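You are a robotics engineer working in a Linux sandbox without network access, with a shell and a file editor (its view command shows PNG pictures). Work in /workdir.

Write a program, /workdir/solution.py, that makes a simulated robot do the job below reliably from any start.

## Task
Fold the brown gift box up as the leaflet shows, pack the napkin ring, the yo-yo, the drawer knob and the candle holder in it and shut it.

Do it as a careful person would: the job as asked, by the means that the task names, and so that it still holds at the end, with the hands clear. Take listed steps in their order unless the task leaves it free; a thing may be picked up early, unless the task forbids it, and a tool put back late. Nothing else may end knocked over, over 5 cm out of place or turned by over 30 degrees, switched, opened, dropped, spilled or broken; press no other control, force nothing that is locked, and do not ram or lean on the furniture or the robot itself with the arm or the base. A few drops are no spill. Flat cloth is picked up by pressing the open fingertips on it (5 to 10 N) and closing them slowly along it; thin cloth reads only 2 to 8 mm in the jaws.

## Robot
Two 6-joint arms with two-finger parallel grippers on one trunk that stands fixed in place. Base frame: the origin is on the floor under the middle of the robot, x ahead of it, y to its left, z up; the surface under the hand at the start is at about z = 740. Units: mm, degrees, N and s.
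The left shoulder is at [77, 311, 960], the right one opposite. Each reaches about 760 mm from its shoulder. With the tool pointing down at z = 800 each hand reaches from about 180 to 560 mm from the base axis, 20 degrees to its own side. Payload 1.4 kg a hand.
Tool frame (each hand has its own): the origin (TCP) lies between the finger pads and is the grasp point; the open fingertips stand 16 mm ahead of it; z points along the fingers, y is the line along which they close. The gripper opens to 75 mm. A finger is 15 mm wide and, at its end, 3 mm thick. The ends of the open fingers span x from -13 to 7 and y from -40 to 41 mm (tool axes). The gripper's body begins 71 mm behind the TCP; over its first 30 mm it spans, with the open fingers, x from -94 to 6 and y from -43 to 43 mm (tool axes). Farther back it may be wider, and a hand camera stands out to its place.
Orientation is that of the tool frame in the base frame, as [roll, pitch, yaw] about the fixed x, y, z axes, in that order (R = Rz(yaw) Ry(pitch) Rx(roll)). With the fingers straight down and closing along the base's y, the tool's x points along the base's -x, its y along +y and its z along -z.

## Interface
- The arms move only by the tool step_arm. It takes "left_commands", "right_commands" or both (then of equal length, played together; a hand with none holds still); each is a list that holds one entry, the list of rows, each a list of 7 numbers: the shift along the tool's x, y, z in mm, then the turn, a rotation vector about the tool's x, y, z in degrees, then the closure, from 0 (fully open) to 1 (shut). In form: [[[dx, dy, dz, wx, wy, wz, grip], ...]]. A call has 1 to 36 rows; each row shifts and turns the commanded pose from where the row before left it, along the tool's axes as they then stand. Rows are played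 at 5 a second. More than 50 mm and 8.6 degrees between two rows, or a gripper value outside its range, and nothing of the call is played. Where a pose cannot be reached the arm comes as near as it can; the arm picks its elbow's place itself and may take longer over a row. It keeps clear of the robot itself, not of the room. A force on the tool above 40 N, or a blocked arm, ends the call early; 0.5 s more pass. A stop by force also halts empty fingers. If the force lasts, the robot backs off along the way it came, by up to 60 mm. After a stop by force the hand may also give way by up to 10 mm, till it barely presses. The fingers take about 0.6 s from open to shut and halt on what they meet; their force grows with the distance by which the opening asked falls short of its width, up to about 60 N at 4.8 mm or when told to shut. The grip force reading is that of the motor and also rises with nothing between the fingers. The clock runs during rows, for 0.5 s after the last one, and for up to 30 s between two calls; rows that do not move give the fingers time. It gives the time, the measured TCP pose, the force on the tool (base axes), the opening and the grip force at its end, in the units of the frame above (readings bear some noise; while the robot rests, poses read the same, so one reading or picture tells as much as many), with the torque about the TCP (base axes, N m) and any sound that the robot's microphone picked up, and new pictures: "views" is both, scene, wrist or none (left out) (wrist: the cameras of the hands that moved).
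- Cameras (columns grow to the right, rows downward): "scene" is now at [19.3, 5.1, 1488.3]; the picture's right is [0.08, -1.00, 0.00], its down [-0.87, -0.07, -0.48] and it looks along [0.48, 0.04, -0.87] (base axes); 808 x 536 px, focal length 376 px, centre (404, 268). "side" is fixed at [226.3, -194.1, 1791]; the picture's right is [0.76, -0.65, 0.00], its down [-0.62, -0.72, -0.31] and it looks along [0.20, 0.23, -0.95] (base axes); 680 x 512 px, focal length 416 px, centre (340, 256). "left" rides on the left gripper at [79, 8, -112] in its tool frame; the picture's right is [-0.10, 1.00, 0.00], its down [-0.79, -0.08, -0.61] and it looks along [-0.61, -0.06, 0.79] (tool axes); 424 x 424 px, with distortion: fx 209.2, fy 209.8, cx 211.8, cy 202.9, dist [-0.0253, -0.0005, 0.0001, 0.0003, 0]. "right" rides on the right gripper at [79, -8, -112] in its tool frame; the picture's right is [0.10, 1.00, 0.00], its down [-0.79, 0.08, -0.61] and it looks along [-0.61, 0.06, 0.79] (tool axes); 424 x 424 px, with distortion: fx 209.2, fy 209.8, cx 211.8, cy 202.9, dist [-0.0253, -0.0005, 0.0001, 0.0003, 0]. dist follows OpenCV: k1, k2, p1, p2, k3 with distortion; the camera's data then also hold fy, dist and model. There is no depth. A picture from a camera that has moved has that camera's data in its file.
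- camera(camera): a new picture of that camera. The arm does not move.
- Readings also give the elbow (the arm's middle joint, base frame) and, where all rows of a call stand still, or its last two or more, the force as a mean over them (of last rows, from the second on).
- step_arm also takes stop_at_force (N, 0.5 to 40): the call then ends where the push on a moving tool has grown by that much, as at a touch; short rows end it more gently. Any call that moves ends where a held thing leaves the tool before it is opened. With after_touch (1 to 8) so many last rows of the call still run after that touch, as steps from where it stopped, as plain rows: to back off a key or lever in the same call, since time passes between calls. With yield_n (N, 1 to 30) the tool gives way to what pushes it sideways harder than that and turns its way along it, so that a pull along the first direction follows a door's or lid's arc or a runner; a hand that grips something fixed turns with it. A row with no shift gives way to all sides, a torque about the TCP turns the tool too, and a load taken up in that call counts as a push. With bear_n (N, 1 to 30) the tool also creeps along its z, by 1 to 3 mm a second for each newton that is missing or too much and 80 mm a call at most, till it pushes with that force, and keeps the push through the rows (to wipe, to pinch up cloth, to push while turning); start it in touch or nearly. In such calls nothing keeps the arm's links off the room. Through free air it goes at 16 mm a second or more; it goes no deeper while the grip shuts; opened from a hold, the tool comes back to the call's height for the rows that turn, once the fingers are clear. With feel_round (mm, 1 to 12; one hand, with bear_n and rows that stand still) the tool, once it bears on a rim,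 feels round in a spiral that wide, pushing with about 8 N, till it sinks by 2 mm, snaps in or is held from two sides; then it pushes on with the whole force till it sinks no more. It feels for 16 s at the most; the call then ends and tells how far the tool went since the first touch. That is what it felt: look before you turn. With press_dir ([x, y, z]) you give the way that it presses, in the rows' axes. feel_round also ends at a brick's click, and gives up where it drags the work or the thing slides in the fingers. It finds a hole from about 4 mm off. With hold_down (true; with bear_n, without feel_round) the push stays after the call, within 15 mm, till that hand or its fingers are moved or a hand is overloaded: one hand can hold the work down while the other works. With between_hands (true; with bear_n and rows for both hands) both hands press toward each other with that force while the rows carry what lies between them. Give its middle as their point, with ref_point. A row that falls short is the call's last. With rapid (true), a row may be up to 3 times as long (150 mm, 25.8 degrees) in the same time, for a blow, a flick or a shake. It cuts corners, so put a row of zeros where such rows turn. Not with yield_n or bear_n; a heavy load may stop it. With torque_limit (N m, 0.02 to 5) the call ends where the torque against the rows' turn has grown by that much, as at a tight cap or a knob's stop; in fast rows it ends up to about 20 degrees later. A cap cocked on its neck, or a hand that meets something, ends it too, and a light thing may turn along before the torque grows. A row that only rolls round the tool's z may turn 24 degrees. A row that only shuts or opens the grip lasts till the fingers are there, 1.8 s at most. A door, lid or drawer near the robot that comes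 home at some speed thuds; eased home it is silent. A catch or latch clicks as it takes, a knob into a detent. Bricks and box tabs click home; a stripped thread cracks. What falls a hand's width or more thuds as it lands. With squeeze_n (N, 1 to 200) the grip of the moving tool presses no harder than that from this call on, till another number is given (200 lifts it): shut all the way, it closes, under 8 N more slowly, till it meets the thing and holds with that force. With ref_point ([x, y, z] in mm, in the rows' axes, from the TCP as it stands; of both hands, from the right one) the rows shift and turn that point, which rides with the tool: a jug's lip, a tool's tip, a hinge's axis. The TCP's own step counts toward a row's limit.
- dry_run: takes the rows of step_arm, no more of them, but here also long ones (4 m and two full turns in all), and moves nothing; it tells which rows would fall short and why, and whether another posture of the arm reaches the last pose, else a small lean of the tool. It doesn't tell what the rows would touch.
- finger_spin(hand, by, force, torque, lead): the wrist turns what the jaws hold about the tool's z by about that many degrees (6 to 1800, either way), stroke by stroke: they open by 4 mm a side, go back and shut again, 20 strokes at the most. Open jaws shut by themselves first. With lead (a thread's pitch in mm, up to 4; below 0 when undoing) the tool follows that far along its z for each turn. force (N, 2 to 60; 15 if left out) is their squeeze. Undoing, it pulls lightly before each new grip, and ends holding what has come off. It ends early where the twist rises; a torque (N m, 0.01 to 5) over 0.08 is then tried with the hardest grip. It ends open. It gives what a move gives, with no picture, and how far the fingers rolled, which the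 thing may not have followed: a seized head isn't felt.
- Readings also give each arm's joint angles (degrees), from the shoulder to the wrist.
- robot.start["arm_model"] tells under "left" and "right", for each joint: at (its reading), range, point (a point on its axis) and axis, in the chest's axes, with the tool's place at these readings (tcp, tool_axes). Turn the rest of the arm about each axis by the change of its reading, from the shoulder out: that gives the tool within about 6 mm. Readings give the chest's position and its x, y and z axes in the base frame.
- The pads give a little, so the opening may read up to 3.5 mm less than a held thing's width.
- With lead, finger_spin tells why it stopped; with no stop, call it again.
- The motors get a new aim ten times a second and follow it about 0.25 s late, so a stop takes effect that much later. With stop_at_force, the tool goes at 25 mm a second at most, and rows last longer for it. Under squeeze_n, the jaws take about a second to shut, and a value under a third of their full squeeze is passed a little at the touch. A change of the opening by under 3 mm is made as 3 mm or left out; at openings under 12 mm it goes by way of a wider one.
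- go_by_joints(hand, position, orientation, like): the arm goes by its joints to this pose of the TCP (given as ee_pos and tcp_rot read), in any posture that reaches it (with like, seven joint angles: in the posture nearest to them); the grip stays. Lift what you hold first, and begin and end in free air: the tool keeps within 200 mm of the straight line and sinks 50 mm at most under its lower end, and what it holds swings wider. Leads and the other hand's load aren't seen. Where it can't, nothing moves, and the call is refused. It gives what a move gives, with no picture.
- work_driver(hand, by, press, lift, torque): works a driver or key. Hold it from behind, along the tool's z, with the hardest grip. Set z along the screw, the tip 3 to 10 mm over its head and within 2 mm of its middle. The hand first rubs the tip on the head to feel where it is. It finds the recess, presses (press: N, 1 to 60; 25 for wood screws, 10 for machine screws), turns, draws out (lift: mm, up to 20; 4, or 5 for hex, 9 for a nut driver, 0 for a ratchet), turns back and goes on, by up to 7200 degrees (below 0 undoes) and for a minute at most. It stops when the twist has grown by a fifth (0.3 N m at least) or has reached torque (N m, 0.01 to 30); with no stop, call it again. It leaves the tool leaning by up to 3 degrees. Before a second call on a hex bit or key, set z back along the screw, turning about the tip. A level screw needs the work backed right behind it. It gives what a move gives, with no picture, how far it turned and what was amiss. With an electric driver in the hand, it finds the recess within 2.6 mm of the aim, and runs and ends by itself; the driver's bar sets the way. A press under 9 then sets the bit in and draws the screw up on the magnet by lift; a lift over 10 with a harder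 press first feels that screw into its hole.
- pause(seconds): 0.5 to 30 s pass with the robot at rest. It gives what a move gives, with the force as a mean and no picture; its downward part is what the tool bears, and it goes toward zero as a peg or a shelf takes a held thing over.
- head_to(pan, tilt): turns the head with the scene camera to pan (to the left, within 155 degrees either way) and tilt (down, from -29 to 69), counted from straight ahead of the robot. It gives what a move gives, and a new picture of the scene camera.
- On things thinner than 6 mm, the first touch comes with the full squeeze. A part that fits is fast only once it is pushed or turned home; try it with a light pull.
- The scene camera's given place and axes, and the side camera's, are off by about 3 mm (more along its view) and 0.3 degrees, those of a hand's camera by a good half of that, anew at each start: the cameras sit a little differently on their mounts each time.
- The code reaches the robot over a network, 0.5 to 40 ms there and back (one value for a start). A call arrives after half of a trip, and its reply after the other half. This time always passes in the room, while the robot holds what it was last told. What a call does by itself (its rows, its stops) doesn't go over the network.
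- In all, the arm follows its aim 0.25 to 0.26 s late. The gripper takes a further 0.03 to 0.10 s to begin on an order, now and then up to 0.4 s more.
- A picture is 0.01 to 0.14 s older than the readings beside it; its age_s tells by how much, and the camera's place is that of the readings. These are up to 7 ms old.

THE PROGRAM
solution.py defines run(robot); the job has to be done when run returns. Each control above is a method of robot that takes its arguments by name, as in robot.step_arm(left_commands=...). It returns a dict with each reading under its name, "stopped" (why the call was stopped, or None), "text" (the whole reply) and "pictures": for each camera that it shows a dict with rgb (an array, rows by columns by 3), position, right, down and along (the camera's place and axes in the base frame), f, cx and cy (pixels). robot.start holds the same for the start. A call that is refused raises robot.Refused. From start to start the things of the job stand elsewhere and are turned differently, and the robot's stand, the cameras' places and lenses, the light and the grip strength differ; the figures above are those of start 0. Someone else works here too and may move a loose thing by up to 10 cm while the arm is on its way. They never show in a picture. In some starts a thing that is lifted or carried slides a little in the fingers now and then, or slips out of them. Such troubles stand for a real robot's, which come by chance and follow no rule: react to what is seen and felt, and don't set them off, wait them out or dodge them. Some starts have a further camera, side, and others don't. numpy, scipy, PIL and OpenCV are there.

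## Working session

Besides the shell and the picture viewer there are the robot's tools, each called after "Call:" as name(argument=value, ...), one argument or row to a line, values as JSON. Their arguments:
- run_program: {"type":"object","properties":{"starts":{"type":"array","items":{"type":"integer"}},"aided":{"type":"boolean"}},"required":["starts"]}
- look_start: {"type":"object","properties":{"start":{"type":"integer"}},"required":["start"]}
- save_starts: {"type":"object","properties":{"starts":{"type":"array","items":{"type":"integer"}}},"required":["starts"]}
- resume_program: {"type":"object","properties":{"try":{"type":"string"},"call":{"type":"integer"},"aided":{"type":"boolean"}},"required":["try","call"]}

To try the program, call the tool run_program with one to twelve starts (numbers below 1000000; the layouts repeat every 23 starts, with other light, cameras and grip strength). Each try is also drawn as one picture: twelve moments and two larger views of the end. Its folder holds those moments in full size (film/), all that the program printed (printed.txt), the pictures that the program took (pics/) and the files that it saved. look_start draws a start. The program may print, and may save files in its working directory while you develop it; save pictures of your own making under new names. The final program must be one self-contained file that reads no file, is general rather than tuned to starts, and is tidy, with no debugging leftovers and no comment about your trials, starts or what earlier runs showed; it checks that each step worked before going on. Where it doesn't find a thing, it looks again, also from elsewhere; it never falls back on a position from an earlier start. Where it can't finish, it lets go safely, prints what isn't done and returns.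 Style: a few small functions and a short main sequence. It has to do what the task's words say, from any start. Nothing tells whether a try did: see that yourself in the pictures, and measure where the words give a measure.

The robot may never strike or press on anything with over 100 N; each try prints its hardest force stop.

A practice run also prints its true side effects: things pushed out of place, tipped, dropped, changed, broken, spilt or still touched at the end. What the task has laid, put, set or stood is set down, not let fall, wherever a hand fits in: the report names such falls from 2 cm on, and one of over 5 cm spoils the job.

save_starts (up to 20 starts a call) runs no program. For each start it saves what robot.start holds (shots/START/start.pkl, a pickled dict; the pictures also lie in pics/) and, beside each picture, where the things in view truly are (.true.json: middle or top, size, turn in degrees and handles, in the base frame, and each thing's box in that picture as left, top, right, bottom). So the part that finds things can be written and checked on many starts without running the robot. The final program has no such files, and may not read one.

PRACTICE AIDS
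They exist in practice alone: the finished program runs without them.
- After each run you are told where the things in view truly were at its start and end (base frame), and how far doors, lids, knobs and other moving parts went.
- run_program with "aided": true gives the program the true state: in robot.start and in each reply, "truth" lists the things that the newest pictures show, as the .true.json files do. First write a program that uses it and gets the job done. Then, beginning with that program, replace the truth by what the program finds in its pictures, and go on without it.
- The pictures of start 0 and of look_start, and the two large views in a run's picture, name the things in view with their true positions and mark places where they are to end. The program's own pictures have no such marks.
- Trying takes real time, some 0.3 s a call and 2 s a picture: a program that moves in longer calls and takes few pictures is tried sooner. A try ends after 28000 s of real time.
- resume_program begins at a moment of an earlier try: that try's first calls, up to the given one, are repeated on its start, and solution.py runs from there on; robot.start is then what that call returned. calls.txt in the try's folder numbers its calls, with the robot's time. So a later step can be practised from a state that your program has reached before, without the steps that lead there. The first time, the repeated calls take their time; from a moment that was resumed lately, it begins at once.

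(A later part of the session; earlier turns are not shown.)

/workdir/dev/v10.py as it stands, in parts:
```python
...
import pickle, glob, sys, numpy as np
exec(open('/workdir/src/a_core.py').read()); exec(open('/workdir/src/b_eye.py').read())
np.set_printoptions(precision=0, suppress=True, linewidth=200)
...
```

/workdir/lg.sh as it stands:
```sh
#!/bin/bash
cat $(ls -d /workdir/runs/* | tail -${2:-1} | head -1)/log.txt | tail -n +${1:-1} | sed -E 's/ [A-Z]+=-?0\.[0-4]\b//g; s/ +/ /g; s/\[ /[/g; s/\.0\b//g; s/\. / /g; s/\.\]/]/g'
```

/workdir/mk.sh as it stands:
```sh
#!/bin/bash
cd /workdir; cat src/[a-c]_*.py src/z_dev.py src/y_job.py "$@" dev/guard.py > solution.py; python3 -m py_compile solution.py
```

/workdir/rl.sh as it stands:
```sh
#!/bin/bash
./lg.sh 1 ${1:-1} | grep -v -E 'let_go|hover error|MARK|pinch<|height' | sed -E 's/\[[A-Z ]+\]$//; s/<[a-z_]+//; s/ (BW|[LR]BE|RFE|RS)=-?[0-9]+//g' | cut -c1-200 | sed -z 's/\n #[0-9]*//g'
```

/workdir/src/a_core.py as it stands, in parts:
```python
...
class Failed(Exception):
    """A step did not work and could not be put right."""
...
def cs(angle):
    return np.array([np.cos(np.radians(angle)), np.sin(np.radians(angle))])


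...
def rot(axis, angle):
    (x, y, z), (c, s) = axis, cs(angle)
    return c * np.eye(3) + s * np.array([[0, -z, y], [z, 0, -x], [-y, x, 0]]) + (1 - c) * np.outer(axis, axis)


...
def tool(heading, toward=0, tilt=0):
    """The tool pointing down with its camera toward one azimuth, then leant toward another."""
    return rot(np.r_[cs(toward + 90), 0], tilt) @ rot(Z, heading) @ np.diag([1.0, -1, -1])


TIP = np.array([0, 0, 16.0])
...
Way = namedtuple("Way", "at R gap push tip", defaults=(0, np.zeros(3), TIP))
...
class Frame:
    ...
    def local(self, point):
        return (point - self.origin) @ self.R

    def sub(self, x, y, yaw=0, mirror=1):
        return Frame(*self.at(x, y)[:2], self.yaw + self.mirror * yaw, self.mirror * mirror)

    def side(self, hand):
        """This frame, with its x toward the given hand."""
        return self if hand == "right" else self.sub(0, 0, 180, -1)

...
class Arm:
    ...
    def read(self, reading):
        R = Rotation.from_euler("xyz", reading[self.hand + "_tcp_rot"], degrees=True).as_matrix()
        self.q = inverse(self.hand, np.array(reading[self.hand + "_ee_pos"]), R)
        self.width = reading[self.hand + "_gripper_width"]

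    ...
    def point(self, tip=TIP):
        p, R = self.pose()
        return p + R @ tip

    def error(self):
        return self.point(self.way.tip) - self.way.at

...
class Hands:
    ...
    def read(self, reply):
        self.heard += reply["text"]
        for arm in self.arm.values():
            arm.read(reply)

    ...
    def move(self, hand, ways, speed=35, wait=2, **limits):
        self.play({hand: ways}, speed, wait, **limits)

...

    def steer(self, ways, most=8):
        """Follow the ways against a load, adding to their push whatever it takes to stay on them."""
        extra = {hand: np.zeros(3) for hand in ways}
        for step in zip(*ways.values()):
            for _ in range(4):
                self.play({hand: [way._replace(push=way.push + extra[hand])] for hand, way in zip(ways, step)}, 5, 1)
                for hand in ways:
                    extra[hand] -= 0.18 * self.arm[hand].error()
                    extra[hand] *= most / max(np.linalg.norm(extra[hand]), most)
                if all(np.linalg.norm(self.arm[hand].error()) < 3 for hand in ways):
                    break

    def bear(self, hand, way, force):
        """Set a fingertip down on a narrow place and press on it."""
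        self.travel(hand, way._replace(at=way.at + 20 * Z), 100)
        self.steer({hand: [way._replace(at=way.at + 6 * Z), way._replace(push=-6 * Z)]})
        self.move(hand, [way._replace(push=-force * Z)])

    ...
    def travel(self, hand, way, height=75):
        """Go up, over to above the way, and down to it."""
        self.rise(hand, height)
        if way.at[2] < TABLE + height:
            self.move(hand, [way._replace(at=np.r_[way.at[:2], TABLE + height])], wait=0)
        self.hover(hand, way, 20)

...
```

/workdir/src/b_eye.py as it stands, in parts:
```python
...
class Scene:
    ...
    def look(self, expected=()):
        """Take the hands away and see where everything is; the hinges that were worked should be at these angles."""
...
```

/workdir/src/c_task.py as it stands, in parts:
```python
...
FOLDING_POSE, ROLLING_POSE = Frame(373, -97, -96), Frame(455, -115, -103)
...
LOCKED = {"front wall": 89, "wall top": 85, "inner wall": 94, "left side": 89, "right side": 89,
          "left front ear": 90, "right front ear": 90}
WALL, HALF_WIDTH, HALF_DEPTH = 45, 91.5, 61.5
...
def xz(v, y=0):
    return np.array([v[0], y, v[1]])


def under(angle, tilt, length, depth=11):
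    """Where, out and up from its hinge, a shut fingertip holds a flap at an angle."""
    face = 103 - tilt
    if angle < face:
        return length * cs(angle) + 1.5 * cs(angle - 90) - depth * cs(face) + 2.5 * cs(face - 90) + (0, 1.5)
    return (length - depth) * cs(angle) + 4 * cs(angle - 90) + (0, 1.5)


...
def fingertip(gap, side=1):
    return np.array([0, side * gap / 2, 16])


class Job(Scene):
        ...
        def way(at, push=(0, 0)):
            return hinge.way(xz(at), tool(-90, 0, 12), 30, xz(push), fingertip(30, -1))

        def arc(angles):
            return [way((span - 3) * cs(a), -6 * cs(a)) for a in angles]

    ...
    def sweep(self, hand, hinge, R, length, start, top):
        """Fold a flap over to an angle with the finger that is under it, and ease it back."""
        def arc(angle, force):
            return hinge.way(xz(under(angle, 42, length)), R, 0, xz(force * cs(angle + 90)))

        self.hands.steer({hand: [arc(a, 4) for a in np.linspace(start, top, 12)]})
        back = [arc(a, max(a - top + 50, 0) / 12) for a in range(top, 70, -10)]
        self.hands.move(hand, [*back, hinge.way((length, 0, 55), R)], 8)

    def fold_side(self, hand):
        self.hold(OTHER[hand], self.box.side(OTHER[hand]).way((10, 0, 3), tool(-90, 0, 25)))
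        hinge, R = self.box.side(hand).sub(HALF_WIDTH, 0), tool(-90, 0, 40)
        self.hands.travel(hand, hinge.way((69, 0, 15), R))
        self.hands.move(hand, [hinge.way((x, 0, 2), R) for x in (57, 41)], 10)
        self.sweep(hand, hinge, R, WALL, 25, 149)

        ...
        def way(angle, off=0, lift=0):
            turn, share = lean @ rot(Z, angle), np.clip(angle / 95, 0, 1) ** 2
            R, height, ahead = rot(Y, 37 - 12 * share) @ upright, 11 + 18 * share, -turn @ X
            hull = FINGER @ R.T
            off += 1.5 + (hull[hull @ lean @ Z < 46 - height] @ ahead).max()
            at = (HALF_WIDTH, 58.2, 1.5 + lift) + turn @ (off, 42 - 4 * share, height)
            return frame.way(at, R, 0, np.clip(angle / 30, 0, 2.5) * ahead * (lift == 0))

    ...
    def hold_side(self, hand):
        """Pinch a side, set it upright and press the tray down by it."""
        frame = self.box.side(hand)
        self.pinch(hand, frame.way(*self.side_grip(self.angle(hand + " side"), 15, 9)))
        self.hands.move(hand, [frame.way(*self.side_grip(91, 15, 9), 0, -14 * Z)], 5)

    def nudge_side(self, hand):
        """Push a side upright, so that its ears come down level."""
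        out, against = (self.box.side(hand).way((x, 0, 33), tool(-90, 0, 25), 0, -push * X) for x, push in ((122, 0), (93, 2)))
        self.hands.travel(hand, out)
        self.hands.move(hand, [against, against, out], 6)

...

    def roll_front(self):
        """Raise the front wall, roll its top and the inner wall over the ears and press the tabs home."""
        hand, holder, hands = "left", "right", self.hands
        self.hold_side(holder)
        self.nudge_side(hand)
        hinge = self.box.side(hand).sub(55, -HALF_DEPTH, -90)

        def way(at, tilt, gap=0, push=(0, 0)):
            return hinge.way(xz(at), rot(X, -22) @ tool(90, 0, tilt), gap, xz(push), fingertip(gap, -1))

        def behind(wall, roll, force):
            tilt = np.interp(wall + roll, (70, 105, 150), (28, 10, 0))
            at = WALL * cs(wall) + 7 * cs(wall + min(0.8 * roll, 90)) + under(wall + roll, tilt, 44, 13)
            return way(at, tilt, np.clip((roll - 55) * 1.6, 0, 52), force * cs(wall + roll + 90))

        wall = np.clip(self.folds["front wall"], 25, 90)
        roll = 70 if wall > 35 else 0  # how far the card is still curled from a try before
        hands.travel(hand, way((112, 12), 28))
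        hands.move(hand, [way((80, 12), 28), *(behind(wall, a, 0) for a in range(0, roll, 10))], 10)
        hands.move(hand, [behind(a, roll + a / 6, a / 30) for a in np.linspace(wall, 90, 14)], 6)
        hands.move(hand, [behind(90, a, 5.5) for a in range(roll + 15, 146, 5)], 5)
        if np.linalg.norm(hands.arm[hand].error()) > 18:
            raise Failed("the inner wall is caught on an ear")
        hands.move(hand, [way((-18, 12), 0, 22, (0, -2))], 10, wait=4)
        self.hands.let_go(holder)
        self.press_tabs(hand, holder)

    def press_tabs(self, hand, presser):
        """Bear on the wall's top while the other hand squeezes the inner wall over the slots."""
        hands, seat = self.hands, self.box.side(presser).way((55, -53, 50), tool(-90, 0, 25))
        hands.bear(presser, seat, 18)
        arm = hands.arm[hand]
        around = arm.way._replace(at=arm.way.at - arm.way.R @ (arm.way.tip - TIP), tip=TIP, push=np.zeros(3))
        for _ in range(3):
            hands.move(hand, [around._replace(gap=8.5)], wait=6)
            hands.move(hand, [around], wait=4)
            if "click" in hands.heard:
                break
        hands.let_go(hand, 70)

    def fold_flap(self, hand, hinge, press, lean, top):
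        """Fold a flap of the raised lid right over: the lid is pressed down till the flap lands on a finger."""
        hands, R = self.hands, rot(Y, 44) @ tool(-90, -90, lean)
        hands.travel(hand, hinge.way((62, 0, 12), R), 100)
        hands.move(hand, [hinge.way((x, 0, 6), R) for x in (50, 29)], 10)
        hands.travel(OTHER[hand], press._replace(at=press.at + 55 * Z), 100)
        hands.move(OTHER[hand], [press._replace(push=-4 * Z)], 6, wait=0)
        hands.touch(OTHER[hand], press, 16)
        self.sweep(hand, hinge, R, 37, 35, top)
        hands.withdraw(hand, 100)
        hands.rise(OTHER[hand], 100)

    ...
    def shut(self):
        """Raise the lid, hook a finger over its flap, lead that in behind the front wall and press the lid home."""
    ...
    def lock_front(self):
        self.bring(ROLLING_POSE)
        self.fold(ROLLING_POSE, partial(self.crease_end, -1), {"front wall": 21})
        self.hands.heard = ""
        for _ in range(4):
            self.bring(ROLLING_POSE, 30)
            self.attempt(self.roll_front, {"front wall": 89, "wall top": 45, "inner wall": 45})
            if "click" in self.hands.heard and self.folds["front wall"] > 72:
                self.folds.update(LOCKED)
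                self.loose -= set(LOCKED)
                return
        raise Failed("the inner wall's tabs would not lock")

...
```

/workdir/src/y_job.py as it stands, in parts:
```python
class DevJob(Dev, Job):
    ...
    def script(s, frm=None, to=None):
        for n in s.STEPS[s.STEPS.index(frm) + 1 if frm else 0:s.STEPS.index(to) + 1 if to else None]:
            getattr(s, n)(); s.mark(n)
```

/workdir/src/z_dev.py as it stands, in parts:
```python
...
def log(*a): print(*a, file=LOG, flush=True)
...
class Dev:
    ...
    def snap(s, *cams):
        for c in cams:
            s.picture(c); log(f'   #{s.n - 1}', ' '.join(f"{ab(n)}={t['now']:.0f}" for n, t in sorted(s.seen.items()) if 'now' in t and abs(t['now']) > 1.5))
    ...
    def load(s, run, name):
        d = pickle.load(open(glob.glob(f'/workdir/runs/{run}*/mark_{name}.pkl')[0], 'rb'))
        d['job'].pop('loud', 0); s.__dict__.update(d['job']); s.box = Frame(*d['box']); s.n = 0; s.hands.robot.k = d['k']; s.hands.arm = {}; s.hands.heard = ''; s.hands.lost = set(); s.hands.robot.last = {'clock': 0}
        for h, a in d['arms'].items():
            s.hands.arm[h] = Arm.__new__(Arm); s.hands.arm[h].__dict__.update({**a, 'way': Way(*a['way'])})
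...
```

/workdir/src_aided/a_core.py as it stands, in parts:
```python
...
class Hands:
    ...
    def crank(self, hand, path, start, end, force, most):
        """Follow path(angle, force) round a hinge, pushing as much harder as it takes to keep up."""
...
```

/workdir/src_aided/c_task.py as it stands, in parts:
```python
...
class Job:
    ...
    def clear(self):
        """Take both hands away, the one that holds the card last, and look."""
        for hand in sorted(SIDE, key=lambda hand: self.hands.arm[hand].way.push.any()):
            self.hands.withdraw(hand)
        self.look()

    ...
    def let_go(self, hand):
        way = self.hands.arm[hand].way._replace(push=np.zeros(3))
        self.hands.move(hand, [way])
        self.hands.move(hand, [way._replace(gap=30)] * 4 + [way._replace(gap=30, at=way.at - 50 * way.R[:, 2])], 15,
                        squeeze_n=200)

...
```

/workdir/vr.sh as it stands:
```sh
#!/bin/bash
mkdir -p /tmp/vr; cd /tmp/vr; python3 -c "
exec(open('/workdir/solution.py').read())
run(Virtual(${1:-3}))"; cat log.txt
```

```bash
cd /workdir && python3 - <<'EOF'
s=open('src/c_task.py').read()
s=s.replace("way((x, 0, 33), tool(-90, 0, 25), 0, -push * X)","way((x, -30, 33), tool(-90, -50, 35), 0, -push * X)")
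a=s.index('        hands.move(hand, [way((-18, 12)'); b=s.index('    def fold_flap(')
s=s[:a]+'''        hands.move(hand, [way((-18, 12), 0, 22, (0, -2))], 10, wait=4)
        hands.let_go(holder)
        self.press_tabs(hand, holder, way((-8, 12), 0, 8))

    def press_tabs(self, hand, presser, pinch):
        """Squeeze the inner wall over the slots, and work it home while the other hand bears on the wall's top."""
        hands, pinch = self.hands, pinch._replace(at=pinch.at - pinch.R @ (pinch.tip - TIP), tip=TIP)
        hands.move(hand, [pinch], wait=6)
        hands.steer({hand: [pinch]})
        hands.bear(presser, self.box.side(presser).way((55, -54, 50), tool(-90, 0, 25)), 18)
        for gap in (8, 5, 8, 0, 8):
            hands.move(hand, [hands.arm[hand].way._replace(gap=gap)], wait=5)
            hands.move(hand, [hands.arm[hand].way._replace(gap=16)], wait=4)
            if "click" in hands.heard:
                break
        hands.let_go(hand, 70)

'''+s[b:]
open('src/c_task.py','w').write(s)
EOF
cat > dev/f2.py <<'EOF'
def run(robot):
    j = DevJob(robot); H = j.hands
    if H.virtual:
        j.box = ROLLING_POSE; j.folds.update({'left side': 80, 'right side': 70, 'front wall': 21}); j.nudge_side('left'); H.clear()
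        return log(H.worst)
    j.load('082_start4', 'c312'); H.quiet = False
    j.film = {'roll_front': ('left',), 'press_tabs': ('left',), 'nudge_side': ('left',)}
    j.roll_front(); j.look()
EOF
./mk.sh dev/f2.py; ./vr.sh
```

```text
!! r withdraw<clear room 6 arms 495 leaf 389 [ 283. -211.  992.] [18.  3. 96. 82. 90. 18.]
[ 6. 99. 92.]
```

Call:
resume_program(
  try="082_start4",
  call=312,
  aided=true,
)

```text
start 4: the program ran to its end; ended at 698 s after 60 calls; force stops 0; side effects: none; picture: runs/087_start4/film.png
truly, at the start (base frame, mm): brown gift box middle [392.0, -94.0, 741.0], turned -83.0 degrees; napkin ring middle [282.0, 159.0, 754.0], turned 81.0 degrees; brown gift box inside top [394.0, -94.0, 743.0], turned -83.0 degrees; yo-yo middle [441.0, 161.0, 754.0], turned 50.0 degrees; drawer knob middle [285.0, -317.0, 753.0], turned 143.0 degrees; candle holder middle [534.0, -308.0, 753.0], turned -82.0 degrees; brown gift box right front ear middle [320.0, -218.0, 741.0], turned to -0.0 degrees (shut 90.0, open 0.0); brown gift box right side middle [407.0, -207.0, 741.0], turned to 0.0 degrees (shut 90.0, open 0.0); brown gift box right back ear middle [489.0, -196.0, 741.0], turned to 0.0 degrees (shut 90.0, open 0.0); brown gift box front wall middle [308.0, -104.0, 741.0], turned to -0.0 degrees (shut 90.0, open 0.0); brown gift box wall top middle [283.0, -108.0, 741.0], turned to -0.0 degrees (shut 90.0, open 0.0); brown gift box inner wall middle [258.0, -111.0, 741.0], turned to 0.0 degrees (shut 90.0, open 0.0); brown gift box left front ear middle [292.0, 8.0, 741.0], turned to -0.0 degrees (shut 90.0, open 0.0); brown gift box back wall middle [476.0, -83.0, 741.0], turned to -0.0 degrees (shut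 90.0, open 0.0); brown gift box left side middle [378.0, 19.0, 741.0], turned to 0.0 degrees (shut 90.0, open 0.0); brown gift box right lid wing middle [570.0, -176.0, 741.0], turned to 0.0 degrees (shut 90.0, open 0.0)
truly, at the end (base frame, mm): brown gift box middle [448.0, -105.0, 741.0], turned -97.0 degrees; napkin ring middle [423.0, 281.0, 754.0], turned 81.0 degrees; brown gift box inside top [450.0, -105.0, 743.0], turned -97.0 degrees; yo-yo middle [350.0, 279.0, 754.0], turned 50.0 degrees; drawer knob middle [424.0, -447.0, 753.0], turned 145.0 degrees; candle holder middle [347.0, -445.0, 753.0], turned -81.0 degrees; brown gift box right side middle [437.0, -196.0, 764.0], turned to 89.1 degrees (shut 90.0, open 0.0); brown gift box right front ear middle [383.0, -161.0, 764.0], turned to 89.6 degrees (shut 90.0, open 0.0); brown gift box right back ear middle [500.0, -178.0, 764.0], turned to 86.6 degrees (shut 90.0, open 0.0); brown gift box wall top middle [390.0, -98.0, 787.0], turned to 89.5 degrees (shut 90.0, open 0.0); brown gift box front wall middle [387.0, -98.0, 764.0], turned to 89.3 degrees (shut 90.0, open 0.0); brown gift box inner wall middle [394.0, -99.0, 764.0], turned to 89.6 degrees (shut 90.0, open 0.0); brown gift box right lid wing middle [597.0, -227.0, 768.0], turned to 1.1 degrees (shut 90.0, open 0.0); box leaflet middle [679.0, 343.0, 873.0], turned -76.0 degrees; brown gift box back wall middle [531.0, -115.0, 747.0], turned to 14.7 degrees (shut 90.0, open 0.0); brown gift box left front ear middle [398.0, -35.0, 764.0], turned to 89.6 degrees (shut 90.0, open 0.0)
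truly, parts that move: brown gift box right front ear turns from 90 (shut) to 0 (open) degrees: -0 at the start, -0 to 90 on the way, 89.6 at the end; brown gift box right side turns from 90 (shut) to 0 (open) degrees: 0 at the start, 0 to 91.8 on the way, 89.1 at the end; brown gift box right back ear turns from 90 (shut) to 0 (open) degrees: 0 at the start, 0 to 86.7 on the way, 86.6 at the end; brown gift box front wall turns from 90 (shut) to 0 (open) degrees: -0 at the start, -0 to 90.5 on the way, 89.3 at the end; brown gift box wall top turns from 90 (shut) to 0 (open) degrees: -0 at the start, -0 to 98.1 on the way, 89.5 at the end; brown gift box inner wall turns from 90 (shut) to 0 (open) degrees: 0 at the start, 0 to 107.7 on the way, 89.6 at the end; brown gift box left front ear turns from 90 (shut) to 0 (open) degrees: -0 at the start, -0 to 91 on the way, 89.6 at the end; brown gift box back wall turns from 90 (shut) to 0 (open) degrees: -0 at the start, -0 to 18.2 on the way, 14.7 at the end
```

```bash
cd /workdir && ./rl.sh
```

```text
615 r hold_side [88 18 15] e [-3 3 -2] F [2 -3 16] w2.2 
624 l nudge_side [-124 -33 29] e [-2 -3 -4] F [2 4 -1] w0  FW=22 LFE=86 LS=78
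634 l roll_front [-55 -147 7] e [-0 -6 -5] F [-2 -4 2] w0  FW=19 LFE=86 LS=78
640 l roll_front [-56 -53 84] e [-1 3 -1] F [-1 -6 -1] w0  FW=90 IW=6 LFE=91 LS=77 WT=6
647 l roll_front [-55 -33 19] e [0 1 -4] F [1 6 2] w52.2  FW=88 IW=50 LFE=90 LS=91 WT=98
649 l roll_front [-53 -45 18] e [2 -1 6] F [-1 -4 5] w21.2  FW=89 IW=58 LFE=90 LS=91 WT=98
655 l press_tabs [-53 -47 19] e [2 11 7] F [2 3 2] w11.5  FW=89 IW=101 LFE=90 LS=88 WT=72
 steer 4 l e [4 9 7] push [-2 -5 -4]
 steer 8 r e [-2 1 -2] push [1 1 -1]
675 r bear [50 -52 50] e [-5 2 0] F [1 -1 21] w0 
677 l press_tabs [-52 -51 19] e [3 6 7] F [3 6 6] w9.7  FW=90 IW=106 LFE=90 LS=88 WT=71
678 l press_tabs [-54 -56 16] e [1 1 4] F [2 4 3] w16.2  FW=90 IW=106 LFE=90 LS=88 WT=71
680 l press_tabs [-55 -58 16] e [0 -1 4] F [1 4 5] w8.6  FW=90 IW=108 LFE=90 LS=88 WT=72
 TEXT ['press_tabs', 'roll_front'] ['heard: click, click']
682 l press_tabs [-60 -67 12] e [-5 -10 -0] F [-0 2 1] w15.8  FW=90 IW=92 LFE=90 LS=89 WT=89 [457 -103 263] (8.9 -0.2 -0.5) FW=60/89 WT=0/90 IW=0/90 
```

```bash
cd /workdir && python3 - <<'EOF'
s=open('src/c_task.py').read()
a=s.index('    def roll_front('); b=s.index('    def fold_flap(')
s=s[:a]+'''    def roll_front(self):
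        """Raise the front wall, roll its top and the inner wall over the ears and press the tabs home."""
        hand, holder, hands = "left", "right", self.hands
        hinge = self.box.side(hand).sub(55, -HALF_DEPTH, -90)

        def way(at, tilt, gap=0, push=(0, 0)):
            return hinge.way(xz(at), rot(X, -22) @ tool(90, 0, tilt), gap, xz(push), fingertip(gap, -1))

        def behind(wall, roll, force):
            tilt = np.interp(wall + roll, (70, 105, 150), (28, 10, 0))
            at = WALL * cs(wall) + 7 * cs(wall + min(0.8 * roll, 90)) + under(wall + roll, tilt, 44, 13)
            return way(at, tilt, np.clip((roll - 55) * 1.6, 0, 52), force * cs(wall + roll + 90))

        wall, curl = np.clip(self.folds["front wall"], 25, 90), 70 * (self.folds["wall top"] > 0)
        self.hold_side(holder)
        self.nudge_side(hand)
        hands.travel(hand, way((112, 12), 28))
        hands.move(hand, [way((80, 12), 28), *(behind(wall, a, 0) for a in range(0, curl, 10))], 10)
        hands.move(hand, [behind(a, curl + a / 6, a / 30) for a in np.linspace(wall, 90, 14)], 6)
        self.folds.update({"wall top": 45, "inner wall": 45})
        hands.move(hand, [behind(90, a, 5.5) for a in range(curl + 15, 146, 5)], 5)
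        if np.linalg.norm(hands.arm[hand].error()) > 18:
            raise Failed("the inner wall is caught on an ear")
        hands.move(hand, [way((-18, 14), 0, 22, (0, -2))], 10, wait=4)
        hands.let_go(holder)
        hands.move(hand, [way((-8, 14), 0, 8)], wait=6)
        self.press_tabs(hand, holder)

    def press_tabs(self, hand, presser):
        """Bear on the wall's top while the hand that pinches it works the tabs over their slots."""
        hands, arm = self.hands, self.hands.arm[hand]
        pinch = Way(arm.point(), arm.way.R)
        hands.move(hand, [pinch._replace(gap=8)])
        hands.bear(presser, self.box.side(presser).way((55, self.box.local(arm.point())[1] + 3.5, 50), tool(-90, 0, 25)), 18)
        for gap in (8, 5, 0, 8, 0):
            hands.move(hand, [pinch._replace(gap=gap)] * 6 + [pinch._replace(gap=16)], wait=4)
            if "click" in hands.heard:
                self.folds.update(LOCKED)
                break
        hands.let_go(hand, 70)

'''+s[b:]
s=s.replace('''self.roll_front, {"front wall": 89, "wall top": 45, "inner wall": 45})''','''self.roll_front, {"front wall": 89})''').replace('''self.folds["front wall"] > 72''','''self.folds["front wall"] > 65''')
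open('src/c_task.py','w').write(s)
EOF
cat > dev/f1.py <<'EOF'
def run(robot):
    j = DevJob(robot); j.loud = ('roll_front', 'fold_wing', 'fold_side', 'shut'); j.script()
EOF
./mk.sh dev/f1.py
```

```text
(no output)
```

Call:
run_program(
  starts=[3,5],
  aided=true,
)

```text
start 3: the program ran to its end; ended at 1431 s after 860 calls; force stops 0; side effects: none; picture: runs/088_start3/film.png
truly, at the start (base frame, mm): brown gift box middle [391.0, -45.0, 741.0], turned -92.0 degrees; napkin ring middle [543.0, 216.0, 754.0], turned -150.0 degrees; brown gift box inside top [393.0, -45.0, 743.0], turned -92.0 degrees; yo-yo middle [321.0, 174.0, 754.0], turned -76.0 degrees; drawer knob middle [587.0, -268.0, 753.0], turned -73.0 degrees; candle holder middle [376.0, -261.0, 753.0], turned 103.0 degrees; brown gift box left front ear middle [308.0, 71.0, 741.0], turned to -0.0 degrees (shut 90.0, open 0.0); brown gift box right front ear middle [301.0, -157.0, 741.0], turned to -0.0 degrees (shut 90.0, open 0.0); brown gift box inner wall middle [256.0, -42.0, 741.0], turned to -0.0 degrees (shut 90.0, open 0.0); brown gift box left side middle [394.0, 69.0, 741.0], turned to 0.0 degrees (shut 90.0, open 0.0); brown gift box wall top middle [281.0, -42.0, 741.0], turned to -0.0 degrees (shut 90.0, open 0.0); brown gift box right side middle [388.0, -159.0, 741.0], turned to 0.0 degrees (shut 90.0, open 0.0); brown gift box front wall middle [307.0, -43.0, 741.0], turned to -0.0 degrees (shut 90.0, open 0.0); brown gift box right back ear middle [472.0, -161.0, 741.0], turned to 0.0 degrees (shut 90.0, open 0.0); brown gift box left back ear middle [478.0, 66.0, 741.0], turned to 0.0 degrees (shut 90.0, open 0.0); brown gift box back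 wall middle [476.0, -48.0, 741.0], turned to -0.0 degrees (shut 90.0, open 0.0)
truly, at the end (base frame, mm): brown gift box middle [338.0, -33.0, 741.0], turned 179.0 degrees; napkin ring middle [326.0, -8.0, 757.0], turned 164.0 degrees; brown gift box inside top [338.0, -34.0, 743.0], turned 179.0 degrees; yo-yo middle [276.0, -4.0, 757.0], turned -56.0 degrees; drawer knob middle [379.0, -8.0, 756.0], turned -165.0 degrees; candle holder middle [359.0, -49.0, 756.0], turned 46.0 degrees; brown gift box lid flap middle [335.0, -146.0, 894.0], turned to 52.9 degrees (shut 90.0, open 0.0); brown gift box lid middle [335.0, -143.0, 825.0], turned to 36.6 degrees (shut 90.0, open 0.0); brown gift box right lid wing middle [250.0, -126.0, 831.0], turned to 93.6 degrees (shut 90.0, open 0.0); brown gift box left lid wing middle [422.0, -130.0, 831.0], turned to 93.4 degrees (shut 90.0, open 0.0); brown gift box back wall middle [336.0, -112.0, 756.0], turned to 39.1 degrees (shut 90.0, open 0.0); brown gift box right back ear middle [271.0, -90.0, 763.0], turned to 89.2 degrees (shut 90.0, open 0.0); brown gift box left back ear middle [402.0, -93.0, 763.0], turned to 87.7 degrees (shut 90.0, open 0.0); box leaflet middle [703.0, 301.0, 873.0], turned -86.0 degrees; brown gift box wall top middle [339.0, 26.0, 786.0], turned to 91.9 degrees (shut 90.0, open 0.0); brown gift box front wall middle [339.0, 29.0, 764.0], turned to 89.4 degrees (shut 90.0, open 0.0)
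truly, parts that move: brown gift box left front ear turns from 90 (shut) to 0 (open) degrees: -0 at the start, -12.4 to 164 on the way, 89.6 at the end; brown gift box right front ear turns from 90 (shut) to 0 (open) degrees: -0 at the start, -5.3 to 162.6 on the way, 89.6 at the end; brown gift box inner wall turns from 90 (shut) to 0 (open) degrees: -0 at the start, -0 to 106.9 on the way, 87.2 at the end; brown gift box left side turns from 90 (shut) to 0 (open) degrees: 0 at the start, -0.1 to 140.7 on the way, 91.6 at the end; brown gift box wall top turns from 90 (shut) to 0 (open) degrees: -0 at the start, -0 to 97.5 on the way, 91.9 at the end; brown gift box right side turns from 90 (shut) to 0 (open) degrees: 0 at the start, -0.1 to 137 on the way, 91.6 at the end; brown gift box front wall turns from 90 (shut) to 0 (open) degrees: -0 at the start, -0 to 90.7 on the way, 89.4 at the end; brown gift box right back ear turns from 90 (shut) to 0 (open) degrees: 0 at the start, -5.3 to 168.5 on the way, 89.2 at the end

start 5: the program ran to its end; ended at 1192 s after 704 calls; force stops 0; side effects: none; picture: runs/088_start5/film.png
truly, at the start (base frame, mm): brown gift box middle [337.0, 38.0, 741.0], turned -73.0 degrees; napkin ring middle [250.0, 224.0, 754.0], turned 79.0 degrees; brown gift box inside top [338.0, 39.0, 743.0], turned -73.0 degrees; yo-yo middle [374.0, 356.0, 754.0], turned -119.0 degrees; drawer knob middle [444.0, -117.0, 753.0], turned -161.0 degrees; candle holder middle [281.0, -197.0, 753.0], turned -131.0 degrees; brown gift box left side middle [303.0, 147.0, 741.0], turned to 0.0 degrees (shut 90.0, open 0.0); brown gift box left back ear middle [383.0, 172.0, 741.0], turned to 0.0 degrees (shut 90.0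, open 0.0); brown gift box right front ear middle [288.0, -96.0, 741.0], turned to -0.0 degrees (shut 90.0, open 0.0); brown gift box front wall middle [256.0, 13.0, 741.0], turned to -0.0 degrees (shut 90.0, open 0.0); brown gift box wall top middle [232.0, 5.0, 741.0], turned to -0.0 degrees (shut 90.0, open 0.0); brown gift box inner wall middle [207.0, -2.0, 741.0], turned to 0.0 degrees (shut 90.0, open 0.0); brown gift box right side middle [371.0, -71.0, 741.0], turned to 0.0 degrees (shut 90.0, open 0.0); brown gift box left front ear middle [220.0, 121.0, 741.0], turned to -0.0 degrees (shut 90.0, open 0.0); brown gift box left lid wing middle [465.0, 186.0, 741.0], turned to 0.0 degrees (shut 90.0, open 0.0); brown gift box back wall middle [417.0, 63.0, 741.0], turned to -0.0 degrees (shut 90.0, open 0.0)
truly, at the end (base frame, mm): brown gift box middle [311.0, -65.0, 741.0], turned -87.0 degrees; napkin ring middle [433.0, 283.0, 754.0], turned 78.0 degrees; brown gift box inside top [313.0, -65.0, 743.0], turned -87.0 degrees; yo-yo middle [374.0, 356.0, 754.0], turned -119.0 degrees; drawer knob middle [348.0, -445.0, 753.0], turned -162.0 degrees; candle holder middle [427.0, -447.0, 753.0], turned -128.0 degrees; brown gift box right side middle [317.0, -157.0, 764.0], turned to 89.0 degrees (shut 90.0, open 0.0); brown gift box right front ear middle [257.0, -131.0, 765.0], turned to 89.6 degrees (shut 90.0, open 0.0); brown gift box right back ear middle [373.0, -128.0, 764.0], turned to 90.5 degrees (shut 90.0, open 0.0); brown gift box right lid wing middle [476.0, -157.0, 781.0], turned to 28.8 degrees (shut 90.0, open 0.0); brown gift box wall top middle [253.0, -68.0, 787.0], turned to 86.3 degrees (shut 90.0, open 0.0); brown gift box inner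 wall middle [257.0, -68.0, 765.0], turned to 92.7 degrees (shut 90.0, open 0.0); brown gift box front wall middle [249.0, -68.0, 764.0], turned to 89.3 degrees (shut 90.0, open 0.0); box leaflet middle [710.0, 379.0, 873.0], turned -72.0 degrees; brown gift box back wall middle [394.0, -60.0, 748.0], turned to 17.6 degrees (shut 90.0, open 0.0); brown gift box left side middle [306.0, 27.0, 764.0], turned to 89.0 degrees (shut 90.0, open 0.0)
truly, parts that move: brown gift box left side turns from 90 (shut) to 0 (open) degrees: 0 at the start, -0.1 to 139 on the way, 89 at the end; brown gift box left back ear turns from 90 (shut) to 0 (open) degrees: 0 at the start, -9.4 to 169.8 on the way, 83.9 at the end; brown gift box right front ear turns from 90 (shut) to 0 (open) degrees: -0 at the start, -4.6 to 160.6 on the way, 89.6 at the end; brown gift box front wall turns from 90 (shut) to 0 (open) degrees: -0 at the start, -0 to 89.8 on the way, 89.3 at the end; brown gift box wall top turns from 90 (shut) to 0 (open) degrees: -0 at the start, -0.3 to 86.8 on the way, 86.3 at the end; brown gift box inner wall turns from 90 (shut) to 0 (open) degrees: 0 at the start, -0.1 to 107.5 on the way, 92.7 at the end; brown gift box right side turns from 90 (shut) to 0 (open) degrees: 0 at the start, -0.1 to 136.8 on the way, 89 at the end; brown gift box left front ear turns from 90 (shut) to 0 (open) degrees: -0 at the start, -9.4 to 161 on the way, 89.6 at the end
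```

```bash
cd /workdir && for k in 2 1; do ./lg.sh 1 $k | sed -n '/fold_side left/,$p' | grep -v -E 'let_go|hover error|MARK|pinch<|height|picked|sweep<|fold_flap<|fold_side<|hold_side<|nudge' | sed -E 's/\[[A-Z ]*\]$//; s/<[a-z_]+//; s/^ #([0-9]+) \[[^]]*\]/ #\1/' | cut -c1-200 | sed -z 's/\n #/ #/g'; done
```

```text
307s c177 fold_side left
 steer 45 l e [-2 5 3] push [5 -1 -3] #32 (-0.9 1 -0.6) LS=82 
381s c236 fold_side right
 steer 41 r e [2 -1 1] push [-7 4 -1] #33 (-1 0.4 -0.5) RS=80/80 
453s c291 fold_ears left #34 (-1.1 0.7 -0.6) LS=72 LBE=86 LFE=90 
510s c311 fold_ears right #35 (-0.4 0.7 -0.5) RS=67/65 RBE=90/90 RFE=88/85 
568s c331 crease_end 1 #36 (0.4 0.5 -0.7) BW=18/19 
597s c343 carry #37 (-0.3 0.9 -0.8) 
619s c355 crease_end -1 #38 (-0.9 0.5 -0.4) FW=22/22 
648s c368 roll_front
680 l roll_front [-53 -151 7] e [2 -9 -5] F [-2 -5 3] w0 
687 l roll_front [-55 -53 85] e [0 3 0] F [-1 -5 0] w0 
693 l roll_front [-54 -35 14] e [1 -1 -10] F [2 7 2] w52.1 
697 l roll_front [-53 -45 12] e [2 -1 -2] F [2 0 0] w21.7 
697 r roll_front [93 17 20] e [1 2 2] F [-0 3 19] w2.1 
 TEXT ['roll_front', 'act'] ['stopped in row 4 (left hand): the held thing left the tool; the commanded pose is now the measured one']
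697 l roll_front [-53 -45 12] e [2 -1 -2] F [2 0 0] w21.7 
705 l roll_front [-52 -47 17] e [3 7 3] F [2 4 0] w12.2 
706 l press_tabs [-49 -47 18] e [3 3 1] F [-2 -5 1] w10.5 
 steer 5 r e [-2 0 -0] push [0 1 -4]
 TEXT ['bear', 'press_tabs'] ['heard: click, click']
718 r bear [50 -44 49] e [-5 0 -1] F [0 2 19] w0 
722 l press_tabs [-51 -49 13] e [1 1 -3] F [-2 -2 1] w16.1  #39 (0.7 -0.3 -0.5) FW=89/89 
738s c412 carry #40 (1.6 1.4 -1) 
761s c423 fold_wing left
 steer 33 l e [4 -0 2] push [0 -1 -2] #41 (1.4 1.1 -0.2) LW=90 
830s c471 fold_wing right
 steer 40 r e [3 0 1] push [0 1 1] #42 (1.3 0.3 -0.4) RW=19/28 
906s c526 fold_wing right
 steer 33 r e [1 -2 -1] push [-0 1 2] #43 (1.9 1 -0) RW=34/42 
975s c574 fold_wing right
 steer 37 r e [-2 -2 1] push [1 -2 -1] #44 (1.4 1.2 -1.1) RW=100/98 
1048s c626 carry #45 (1.7 1.8 -0.4) 
1078s c639 fold_lid_flap #46 (1.3 1.3 0.2) F=56/52 
1126s c668 pack napkin ring #48 (1.3 1.2 0.2) 
1154s c684 pack yo-yo #50 (1.4 1.3 0.2) 
1185s c703 pack drawer knob #52 (1.3 1.4 0.2) 
1221s c723 pack candle holder #54 (1.2 1.4 0.2) 
1257s c744 shut
 steer 5 l e [-1 -2 -7] push [-3 1 -2]
1270 l bear [-20 -55 45] e [-2 -1 -5] F [-1 1 16] w0 
1277 r shut [19 229 12] e [4 2 -0] F [-2 1 -2] w0 
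1284 r shut [16 45 113] e [1 1 -1] F [3 2 1] w0 
1288 r shut [16 15 78] e [1 1 -1] F [3 4 2] w0 
 steer 4 r e [-2 -15 3] push [-0 -4 -3]
 steer 13 r e [-3 -4 1] push [4 11 -2]
 steer 12 r e [-2 -7 -1] push [3 13 -2]
1322 r shut [20 25 55] e [5 16 -3] F [-2 -4 8] w74.9 
1326 l shut [-20 -96 56] e [-2 -1 -2] F [0 1 -2] w0 
 steer 4 r e [7 16 8] push [-3 -7 -8] #55 (2.2 0.3 -0.6) BW=35/39 LID=42/36 
1341s c799 shut
 steer 8 l e [-2 -2 -6] push [-3 3 -1]
1357 l bear [-21 -54 45] e [-3 0 -5] F [-2 1 16] w0 
1364 r shut [18 228 12] e [3 1 -0] F [-3 1 -2] w0 
1371 r shut [16 41 115] e [1 -3 1] F [3 2 0] w0 
1376 r shut [13 25 105] e [-2 11 26] F [2 9 18] w0 
 steer 4 r e [-5 -17 -2] push [0 -3 -6]
 steer 16 r e [3 -9 2] push [-1 13 -5]
 steer 12 r e [3 -10 -1] push [-3 13 -4]
1413 r shut [20 23 56] e [5 14 -2] F [-1 -2 8] w74.9 
1416 l shut [-16 -98 56] e [2 -3 -2] F [-1 1 -3] w0 
 steer 4 r e [8 13 8] push [-3 -7 -9] #56 (0.7 0.9 -0.7) BW=36/39 LID=41/37 F=65/53 
FAILED the back wall and lid would not fold ['script', 'shut_lid']
287s c161 fold_side left
 steer 21 l e [0 2 3] push [2 -2 -5] #30 (-1 0.3 -0.3) LS=80 
340s c196 fold_side right
 steer 42 r e [1 -2 3] push [-5 4 -1] #31 (-1.9 0.2 -0.3) RS=80/80 
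413s c252 fold_ears left #32 (-1.7 -0.2 -0.4) LS=69 LBE=86 LFE=88 
470s c272 fold_ears right #33 (-1.7 -0.3 -0.4) RS=67/66 RBE=90/92 RFE=87/84 
529s c292 crease_end 1 #34 (-1.1 -0 0) BW=7/8 
558s c305 crease_end 1 #35 (-1.3 0.3 -0.1) BW=18/18 
589s c318 carry #36 (-0.5 0.2 0.2) 
611s c330 crease_end -1 #37 (-0.7 0.1 -0.4) FW=22/23 
640s c343 roll_front
672 l roll_front [-55 -148 9] e [-0 -6 -3] F [-1 -4 2] w0 
679 l roll_front [-55 -51 86] e [-0 5 2] F [-1 -6 0] w0 
685 l roll_front [-58 -25 22] e [-3 8 -1] F [0 7 3] w52.5 
689 l roll_front [-53 -40 20] e [2 4 6] F [-2 -4 4] w20.6 
689 r roll_front [92 17 18] e [1 2 1] F [1 2 12] w2.1 
 TEXT ['roll_front', 'act'] ['stopped in row 4 (left hand): the held thing left the tool; the commanded pose is now the measured one']
689 l roll_front [-53 -40 20] e [2 4 6] F [-2 -4 4] w20.6 
696 l roll_front [-53 -46 19] e [2 7 5] F [1 4 1] w11.5 
697 l press_tabs [-51 -47 23] e [2 3 3] F [-3 -6 1] w10.8 
 steer 5 r e [-0 -2 -2] push [-1 2 -4]
710 r bear [53 -44 51] e [-2 0 1] F [2 1 20] w0 
713 l press_tabs [-53 -50 18] e [-0 0 -1] F [-1 -4 0] w15.4 
716 l press_tabs [-53 -50 18] e [-0 0 -1] F [-1 -3 1] w15.7 
 TEXT ['press_tabs', 'roll_front'] ['heard: click, click']
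719 l press_tabs [-54 -50 18] e [-0 -0 -1] F [-2 -3 0] w15.7  #38 (1.8 -0.1 -0.5) FW=89/89 
735s c389 carry #39 (0.6 -0.7 0.2) 
760s c401 fold_wing left
 steer 29 l e [-0 2 1] push [-1 -1 1] #40 (1.3 -1 -0.3) LW=37 
826s c445 fold_wing left
 steer 33 l e [-0 -0 1] push [-2 -2 2] #41 (0.9 -0.3 -0.5) LW=46 
896s c493 fold_wing left
 steer 35 l e [2 1 2] push [0 -1 -1] #42 (1.3 -1.1 0.2) LW=91 
967s c543 fold_wing right
 steer 41 r e [1 0 -3] push [-1 2 1] #43 (1.2 -0.1 -0.3) RW=22/27 
1045s c599 fold_wing right
 steer 38 r e [-1 3 3] push [-0 -0 1] #44 (0.8 -0.7 -0.1) RW=23/29 
1119s c652 fold_wing right
 steer 37 r e [1 -3 -4] push [-0 2 2] #45 (1.5 -0.5 0.1) RW=23/29 
FAILED the right wing would not fold ['script', 'fold_lid']
```

```bash
cd /workdir && python3 - <<'EOF'
s=open('src/a_core.py').read()
s=s.replace('''    def steer(''','''    def crank(self, hand, path, start, end):
        """Follow path(angle, force) round a hinge, just ahead of the finger and as hard as it takes to keep up."""
        arm, angles, aim, force = self.arm[hand], np.arange(start, end + 1), start, 3
        points = np.array([path(angle, 0).at for angle in angles])
        for _ in range(30):
            reached = angles[np.linalg.norm(points - arm.point(), axis=1).argmin()]
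            if reached > end - 4 or force == 12 and aim == end:
                break
            force = np.clip(force + 0.09 * (aim - reached), 1, 12)
            last, aim = aim, np.clip(reached + 15, aim, end)
            self.move(hand, [path(angle, force) for angle in np.linspace(last, aim, 4)[1:]], 5, wait=1)
        return force

    def steer(''')
open('src/a_core.py','w').write(s)
s=open('src/c_task.py').read()
s=s.replace('''        self.hands.steer({hand: [arc(a, 4) for a in np.linspace(start, top, 12)]})
        back = [arc(a, max(a - top + 50, 0) / 12) for a in range(top, 70, -10)]''','''        force = self.hands.crank(hand, arc, start, top)
        back = [arc(a, force * max(a - top + 50, 0) / 50) for a in range(top, 70, -10)]''')
s=s.replace("self.sweep(hand, hinge, R, WALL, 25, 149)","self.sweep(hand, hinge, R, WALL, 20, 152)").replace("self.sweep(hand, hinge, R, 37, 35, top)","self.sweep(hand, hinge, R, 37, 20, top)")
s=s.replace("def under(angle, tilt, length, depth=11)","def under(angle, tilt, length, depth=12)")
open('src/c_task.py','w').write(s)
s=open('src/z_dev.py').read()
s=s.replace('''    def steer(''','''    def crank(s, hand, path, start, end):
        tr = []
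        def p(a, f):
            if f and (not tr or tr[-1][1] != round(f, 1)): tr.append((int(a), round(float(f), 1)))
            return path(a, f)
        f = super().crank(hand, p, start, end)
        if not s.quiet: log('   crank', ' '.join(f'{a}:{f}' for a, f in tr))
        return f
    def steer(''')
open('src/z_dev.py','w').write(s)
EOF
cat > dev/f2.py <<'EOF'
def run(robot):
    j = DevJob(robot); H = j.hands; j.load('088_start3', 'c744'); H.quiet = False
    steer = H.steer
    def st(ways, **k):
        for step in zip(*ways.values()):
            steer({h: [w] for h, w in zip(ways, step)}, **k)
            if 'right' in ways: log(j.box.local(H.arm['right'].point(step[0].tip))); j.snap('left', 'side')
    H.steer = st; j.film = {'shut': ('left', 'side')}
    j.shut()
EOF
./mk.sh dev/f2.py; ls runs/088_start3/pics/*side.png
```

```text
runs/088_start3/pics/000_side.png
```

Call:
resume_program(
  try="088_start3",
  call=744,
  aided=true,
)

```text
start 3: the program ran to its end; ended at 1335 s after 82 calls; force stops 0; side effects: none; picture: runs/089_start3/film.png
truly, at the start (base frame, mm): brown gift box middle [391.0, -45.0, 741.0], turned -92.0 degrees; napkin ring middle [543.0, 216.0, 754.0], turned -150.0 degrees; brown gift box inside top [393.0, -45.0, 743.0], turned -92.0 degrees; yo-yo middle [321.0, 174.0, 754.0], turned -76.0 degrees; drawer knob middle [587.0, -268.0, 753.0], turned -73.0 degrees; candle holder middle [376.0, -261.0, 753.0], turned 103.0 degrees; brown gift box left front ear middle [308.0, 71.0, 741.0], turned to -0.0 degrees (shut 90.0, open 0.0); brown gift box right front ear middle [301.0, -157.0, 741.0], turned to -0.0 degrees (shut 90.0, open 0.0); brown gift box inner wall middle [256.0,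 -42.0, 741.0], turned to -0.0 degrees (shut 90.0, open 0.0); brown gift box left side middle [394.0, 69.0, 741.0], turned to 0.0 degrees (shut 90.0, open 0.0); brown gift box wall top middle [281.0, -42.0, 741.0], turned to -0.0 degrees (shut 90.0, open 0.0); brown gift box right side middle [388.0, -159.0, 741.0], turned to 0.0 degrees (shut 90.0, open 0.0); brown gift box front wall middle [307.0, -43.0, 741.0], turned to -0.0 degrees (shut 90.0, open 0.0); brown gift box right back ear middle [472.0, -161.0, 741.0], turned to 0.0 degrees (shut 90.0, open 0.0); brown gift box left back ear middle [478.0, 66.0, 741.0], turned to 0.0 degrees (shut 90.0, open 0.0); brown gift box back wall middle [476.0, -48.0, 741.0], turned to -0.0 degrees (shut 90.0, open 0.0)
truly, at the end (base frame, mm): brown gift box middle [349.0, 12.0, 741.0], turned -180.0 degrees; brown gift box inside top [349.0, 11.0, 743.0], turned -180.0 degrees; brown gift box wall top middle [349.0, 71.0, 786.0], turned to 91.1 degrees (shut 90.0, open 0.0); brown gift box front wall middle [349.0, 74.0, 764.0], turned to 89.3 degrees (shut 90.0, open 0.0); brown gift box inner wall middle [349.0, 67.0, 764.0], turned to 88.0 degrees (shut 90.0, open 0.0); brown gift box lid flap middle [349.0, 63.0, 763.0], turned to 84.5 degrees (shut 90.0, open 0.0); brown gift box lid middle [349.0, 5.0, 784.0], turned to 95.1 degrees (shut 90.0, open 0.0); brown gift box right front ear middle [286.0, 71.0, 764.0], turned to 89.6 degrees (shut 90.0, open 0.0); brown gift box right lid wing middle [264.0, 7.0, 767.0], turned to 96.5 degrees (shut 90.0, open 0.0); brown gift box right side middle [258.0, 12.0, 764.0], turned to 89.7 degrees (shut 90.0, open 0.0); brown gift box back wall middle [349.0, -50.0, 764.0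], turned to 87.4 degrees (shut 90.0, open 0.0); brown gift box right back ear middle [283.0, -46.0, 764.0], turned to 89.7 degrees (shut 90.0, open 0.0); brown gift box left lid wing middle [435.0, 8.0, 767.0], turned to 94.2 degrees (shut 90.0, open 0.0); brown gift box left side middle [441.0, 13.0, 764.0], turned to 89.7 degrees (shut 90.0, open 0.0); box leaflet middle [703.0, 301.0, 873.0], turned -86.0 degrees
truly, parts that move: brown gift box left front ear turns from 90 (shut) to 0 (open) degrees: -0 at the start, -12.4 to 164 on the way, 89.6 at the end; brown gift box right front ear turns from 90 (shut) to 0 (open) degrees: -0 at the start, -5.3 to 162.6 on the way, 89.6 at the end; brown gift box inner wall turns from 90 (shut) to 0 (open) degrees: -0 at the start, -0 to 106.9 on the way, 88 at the end; brown gift box left side turns from 90 (shut) to 0 (open) degrees: 0 at the start, -0.1 to 140.7 on the way, 89.7 at the end; brown gift box wall top turns from 90 (shut) to 0 (open) degrees: -0 at the start, -0 to 97.5 on the way, 91.1 at the end; brown gift box right side turns from 90 (shut) to 0 (open) degrees: 0 at the start, -0.1 to 137 on the way, 89.7 at the end; brown gift box front wall turns from 90 (shut) to 0 (open) degrees: -0 at the start, -0 to 90.5 on the way, 89.3 at the end; brown gift box right back ear turns from 90 (shut) to 0 (open) degrees: 0 at the start, -5.3 to 168.5 on the way, 89.7 at the end
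```

```bash
cd /workdir && ./lg.sh | sed -E 's/ (FW|IW|WT|[LR][FB]E|[LR]S)=-?[0-9]+//g' | grep -v -E '^ #[0-9]*[13579] ' | sed -z 's/\n #/ #/g; s/\n\[/ [/g'
```

```text
 steer 1 l e [2 -0 -1] push [0 0 0]
 steer 4 l e [-0 -3 -7] push [-4 1 -2]
1270 l bear<shut [-19 -54 45] e [-1 -0 -5] F [-2 -0 17] w0 
1276 r shut<run [19 228 12] e [4 2 -0] F [-1 1 -1] w0  #0 F=52 LW=96 RW=98
1284 r shut<run [16 45 113] e [1 1 -0] F [3 3 1] w0  #2 BW=91 F=52 LID=14 RW=98
1288 r shut<run [15 12 78] e [0 -1 -1] F [3 3 3] w0  #4 BW=91 F=52 LID=56 RW=98
 steer 4 r e [-2 -19 3] push [-1 -8 -2] [13 -4 77] #6 F=53 LW=96 LID=65 RW=98
 steer 4 r e [-2 -2 -3] push [1 2 -2] [13 -57 85] #8 F=60 LW=96 LID=70 RW=98
 steer 4 r e [-1 -2 -4] push [1 3 -1] [14 -52 78] #10 F=74 LW=96 LID=72 RW=98
 steer 4 r e [-3 -3 -3] push [1 6 -2] [12 -47 76] #12 F=91 LW=96 LID=72 RW=98
 steer 4 r e [-2 -4 -2] push [1 8 -3] [13 -43 75] #14 F=108 LW=96 LID=72 RW=98
 steer 4 r e [-2 -4 -2] push [1 7 -2] [13 -45 67] #16 F=110 LW=95 LID=75 RW=98
 steer 4 r e [-2 -5 -3] push [1 8 -2] [13 -47 59] #18 F=109 LW=95 LID=78 RW=97
 steer 4 r e [-2 -5 -4] push [1 8 -1] [13 -48 51] #20 BW=86 F=109 LID=82 RW=97
1325 r shut<run [17 20 46] e [2 11 -12] F [-3 -2 5] w74.9  #22 BW=87 F=86 LID=94 RW=96
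1329 l shut<run [-19 -95 58] e [-1 -0 -0] F [0 1 -2] w0  #24 BW=87 F=85 LID=94 RW=96
 steer 4 r e [-3 -4 -4] push [-1 -3 -3] [12 3 44] #26 BW=88 F=85 LID=95 RW=96
```

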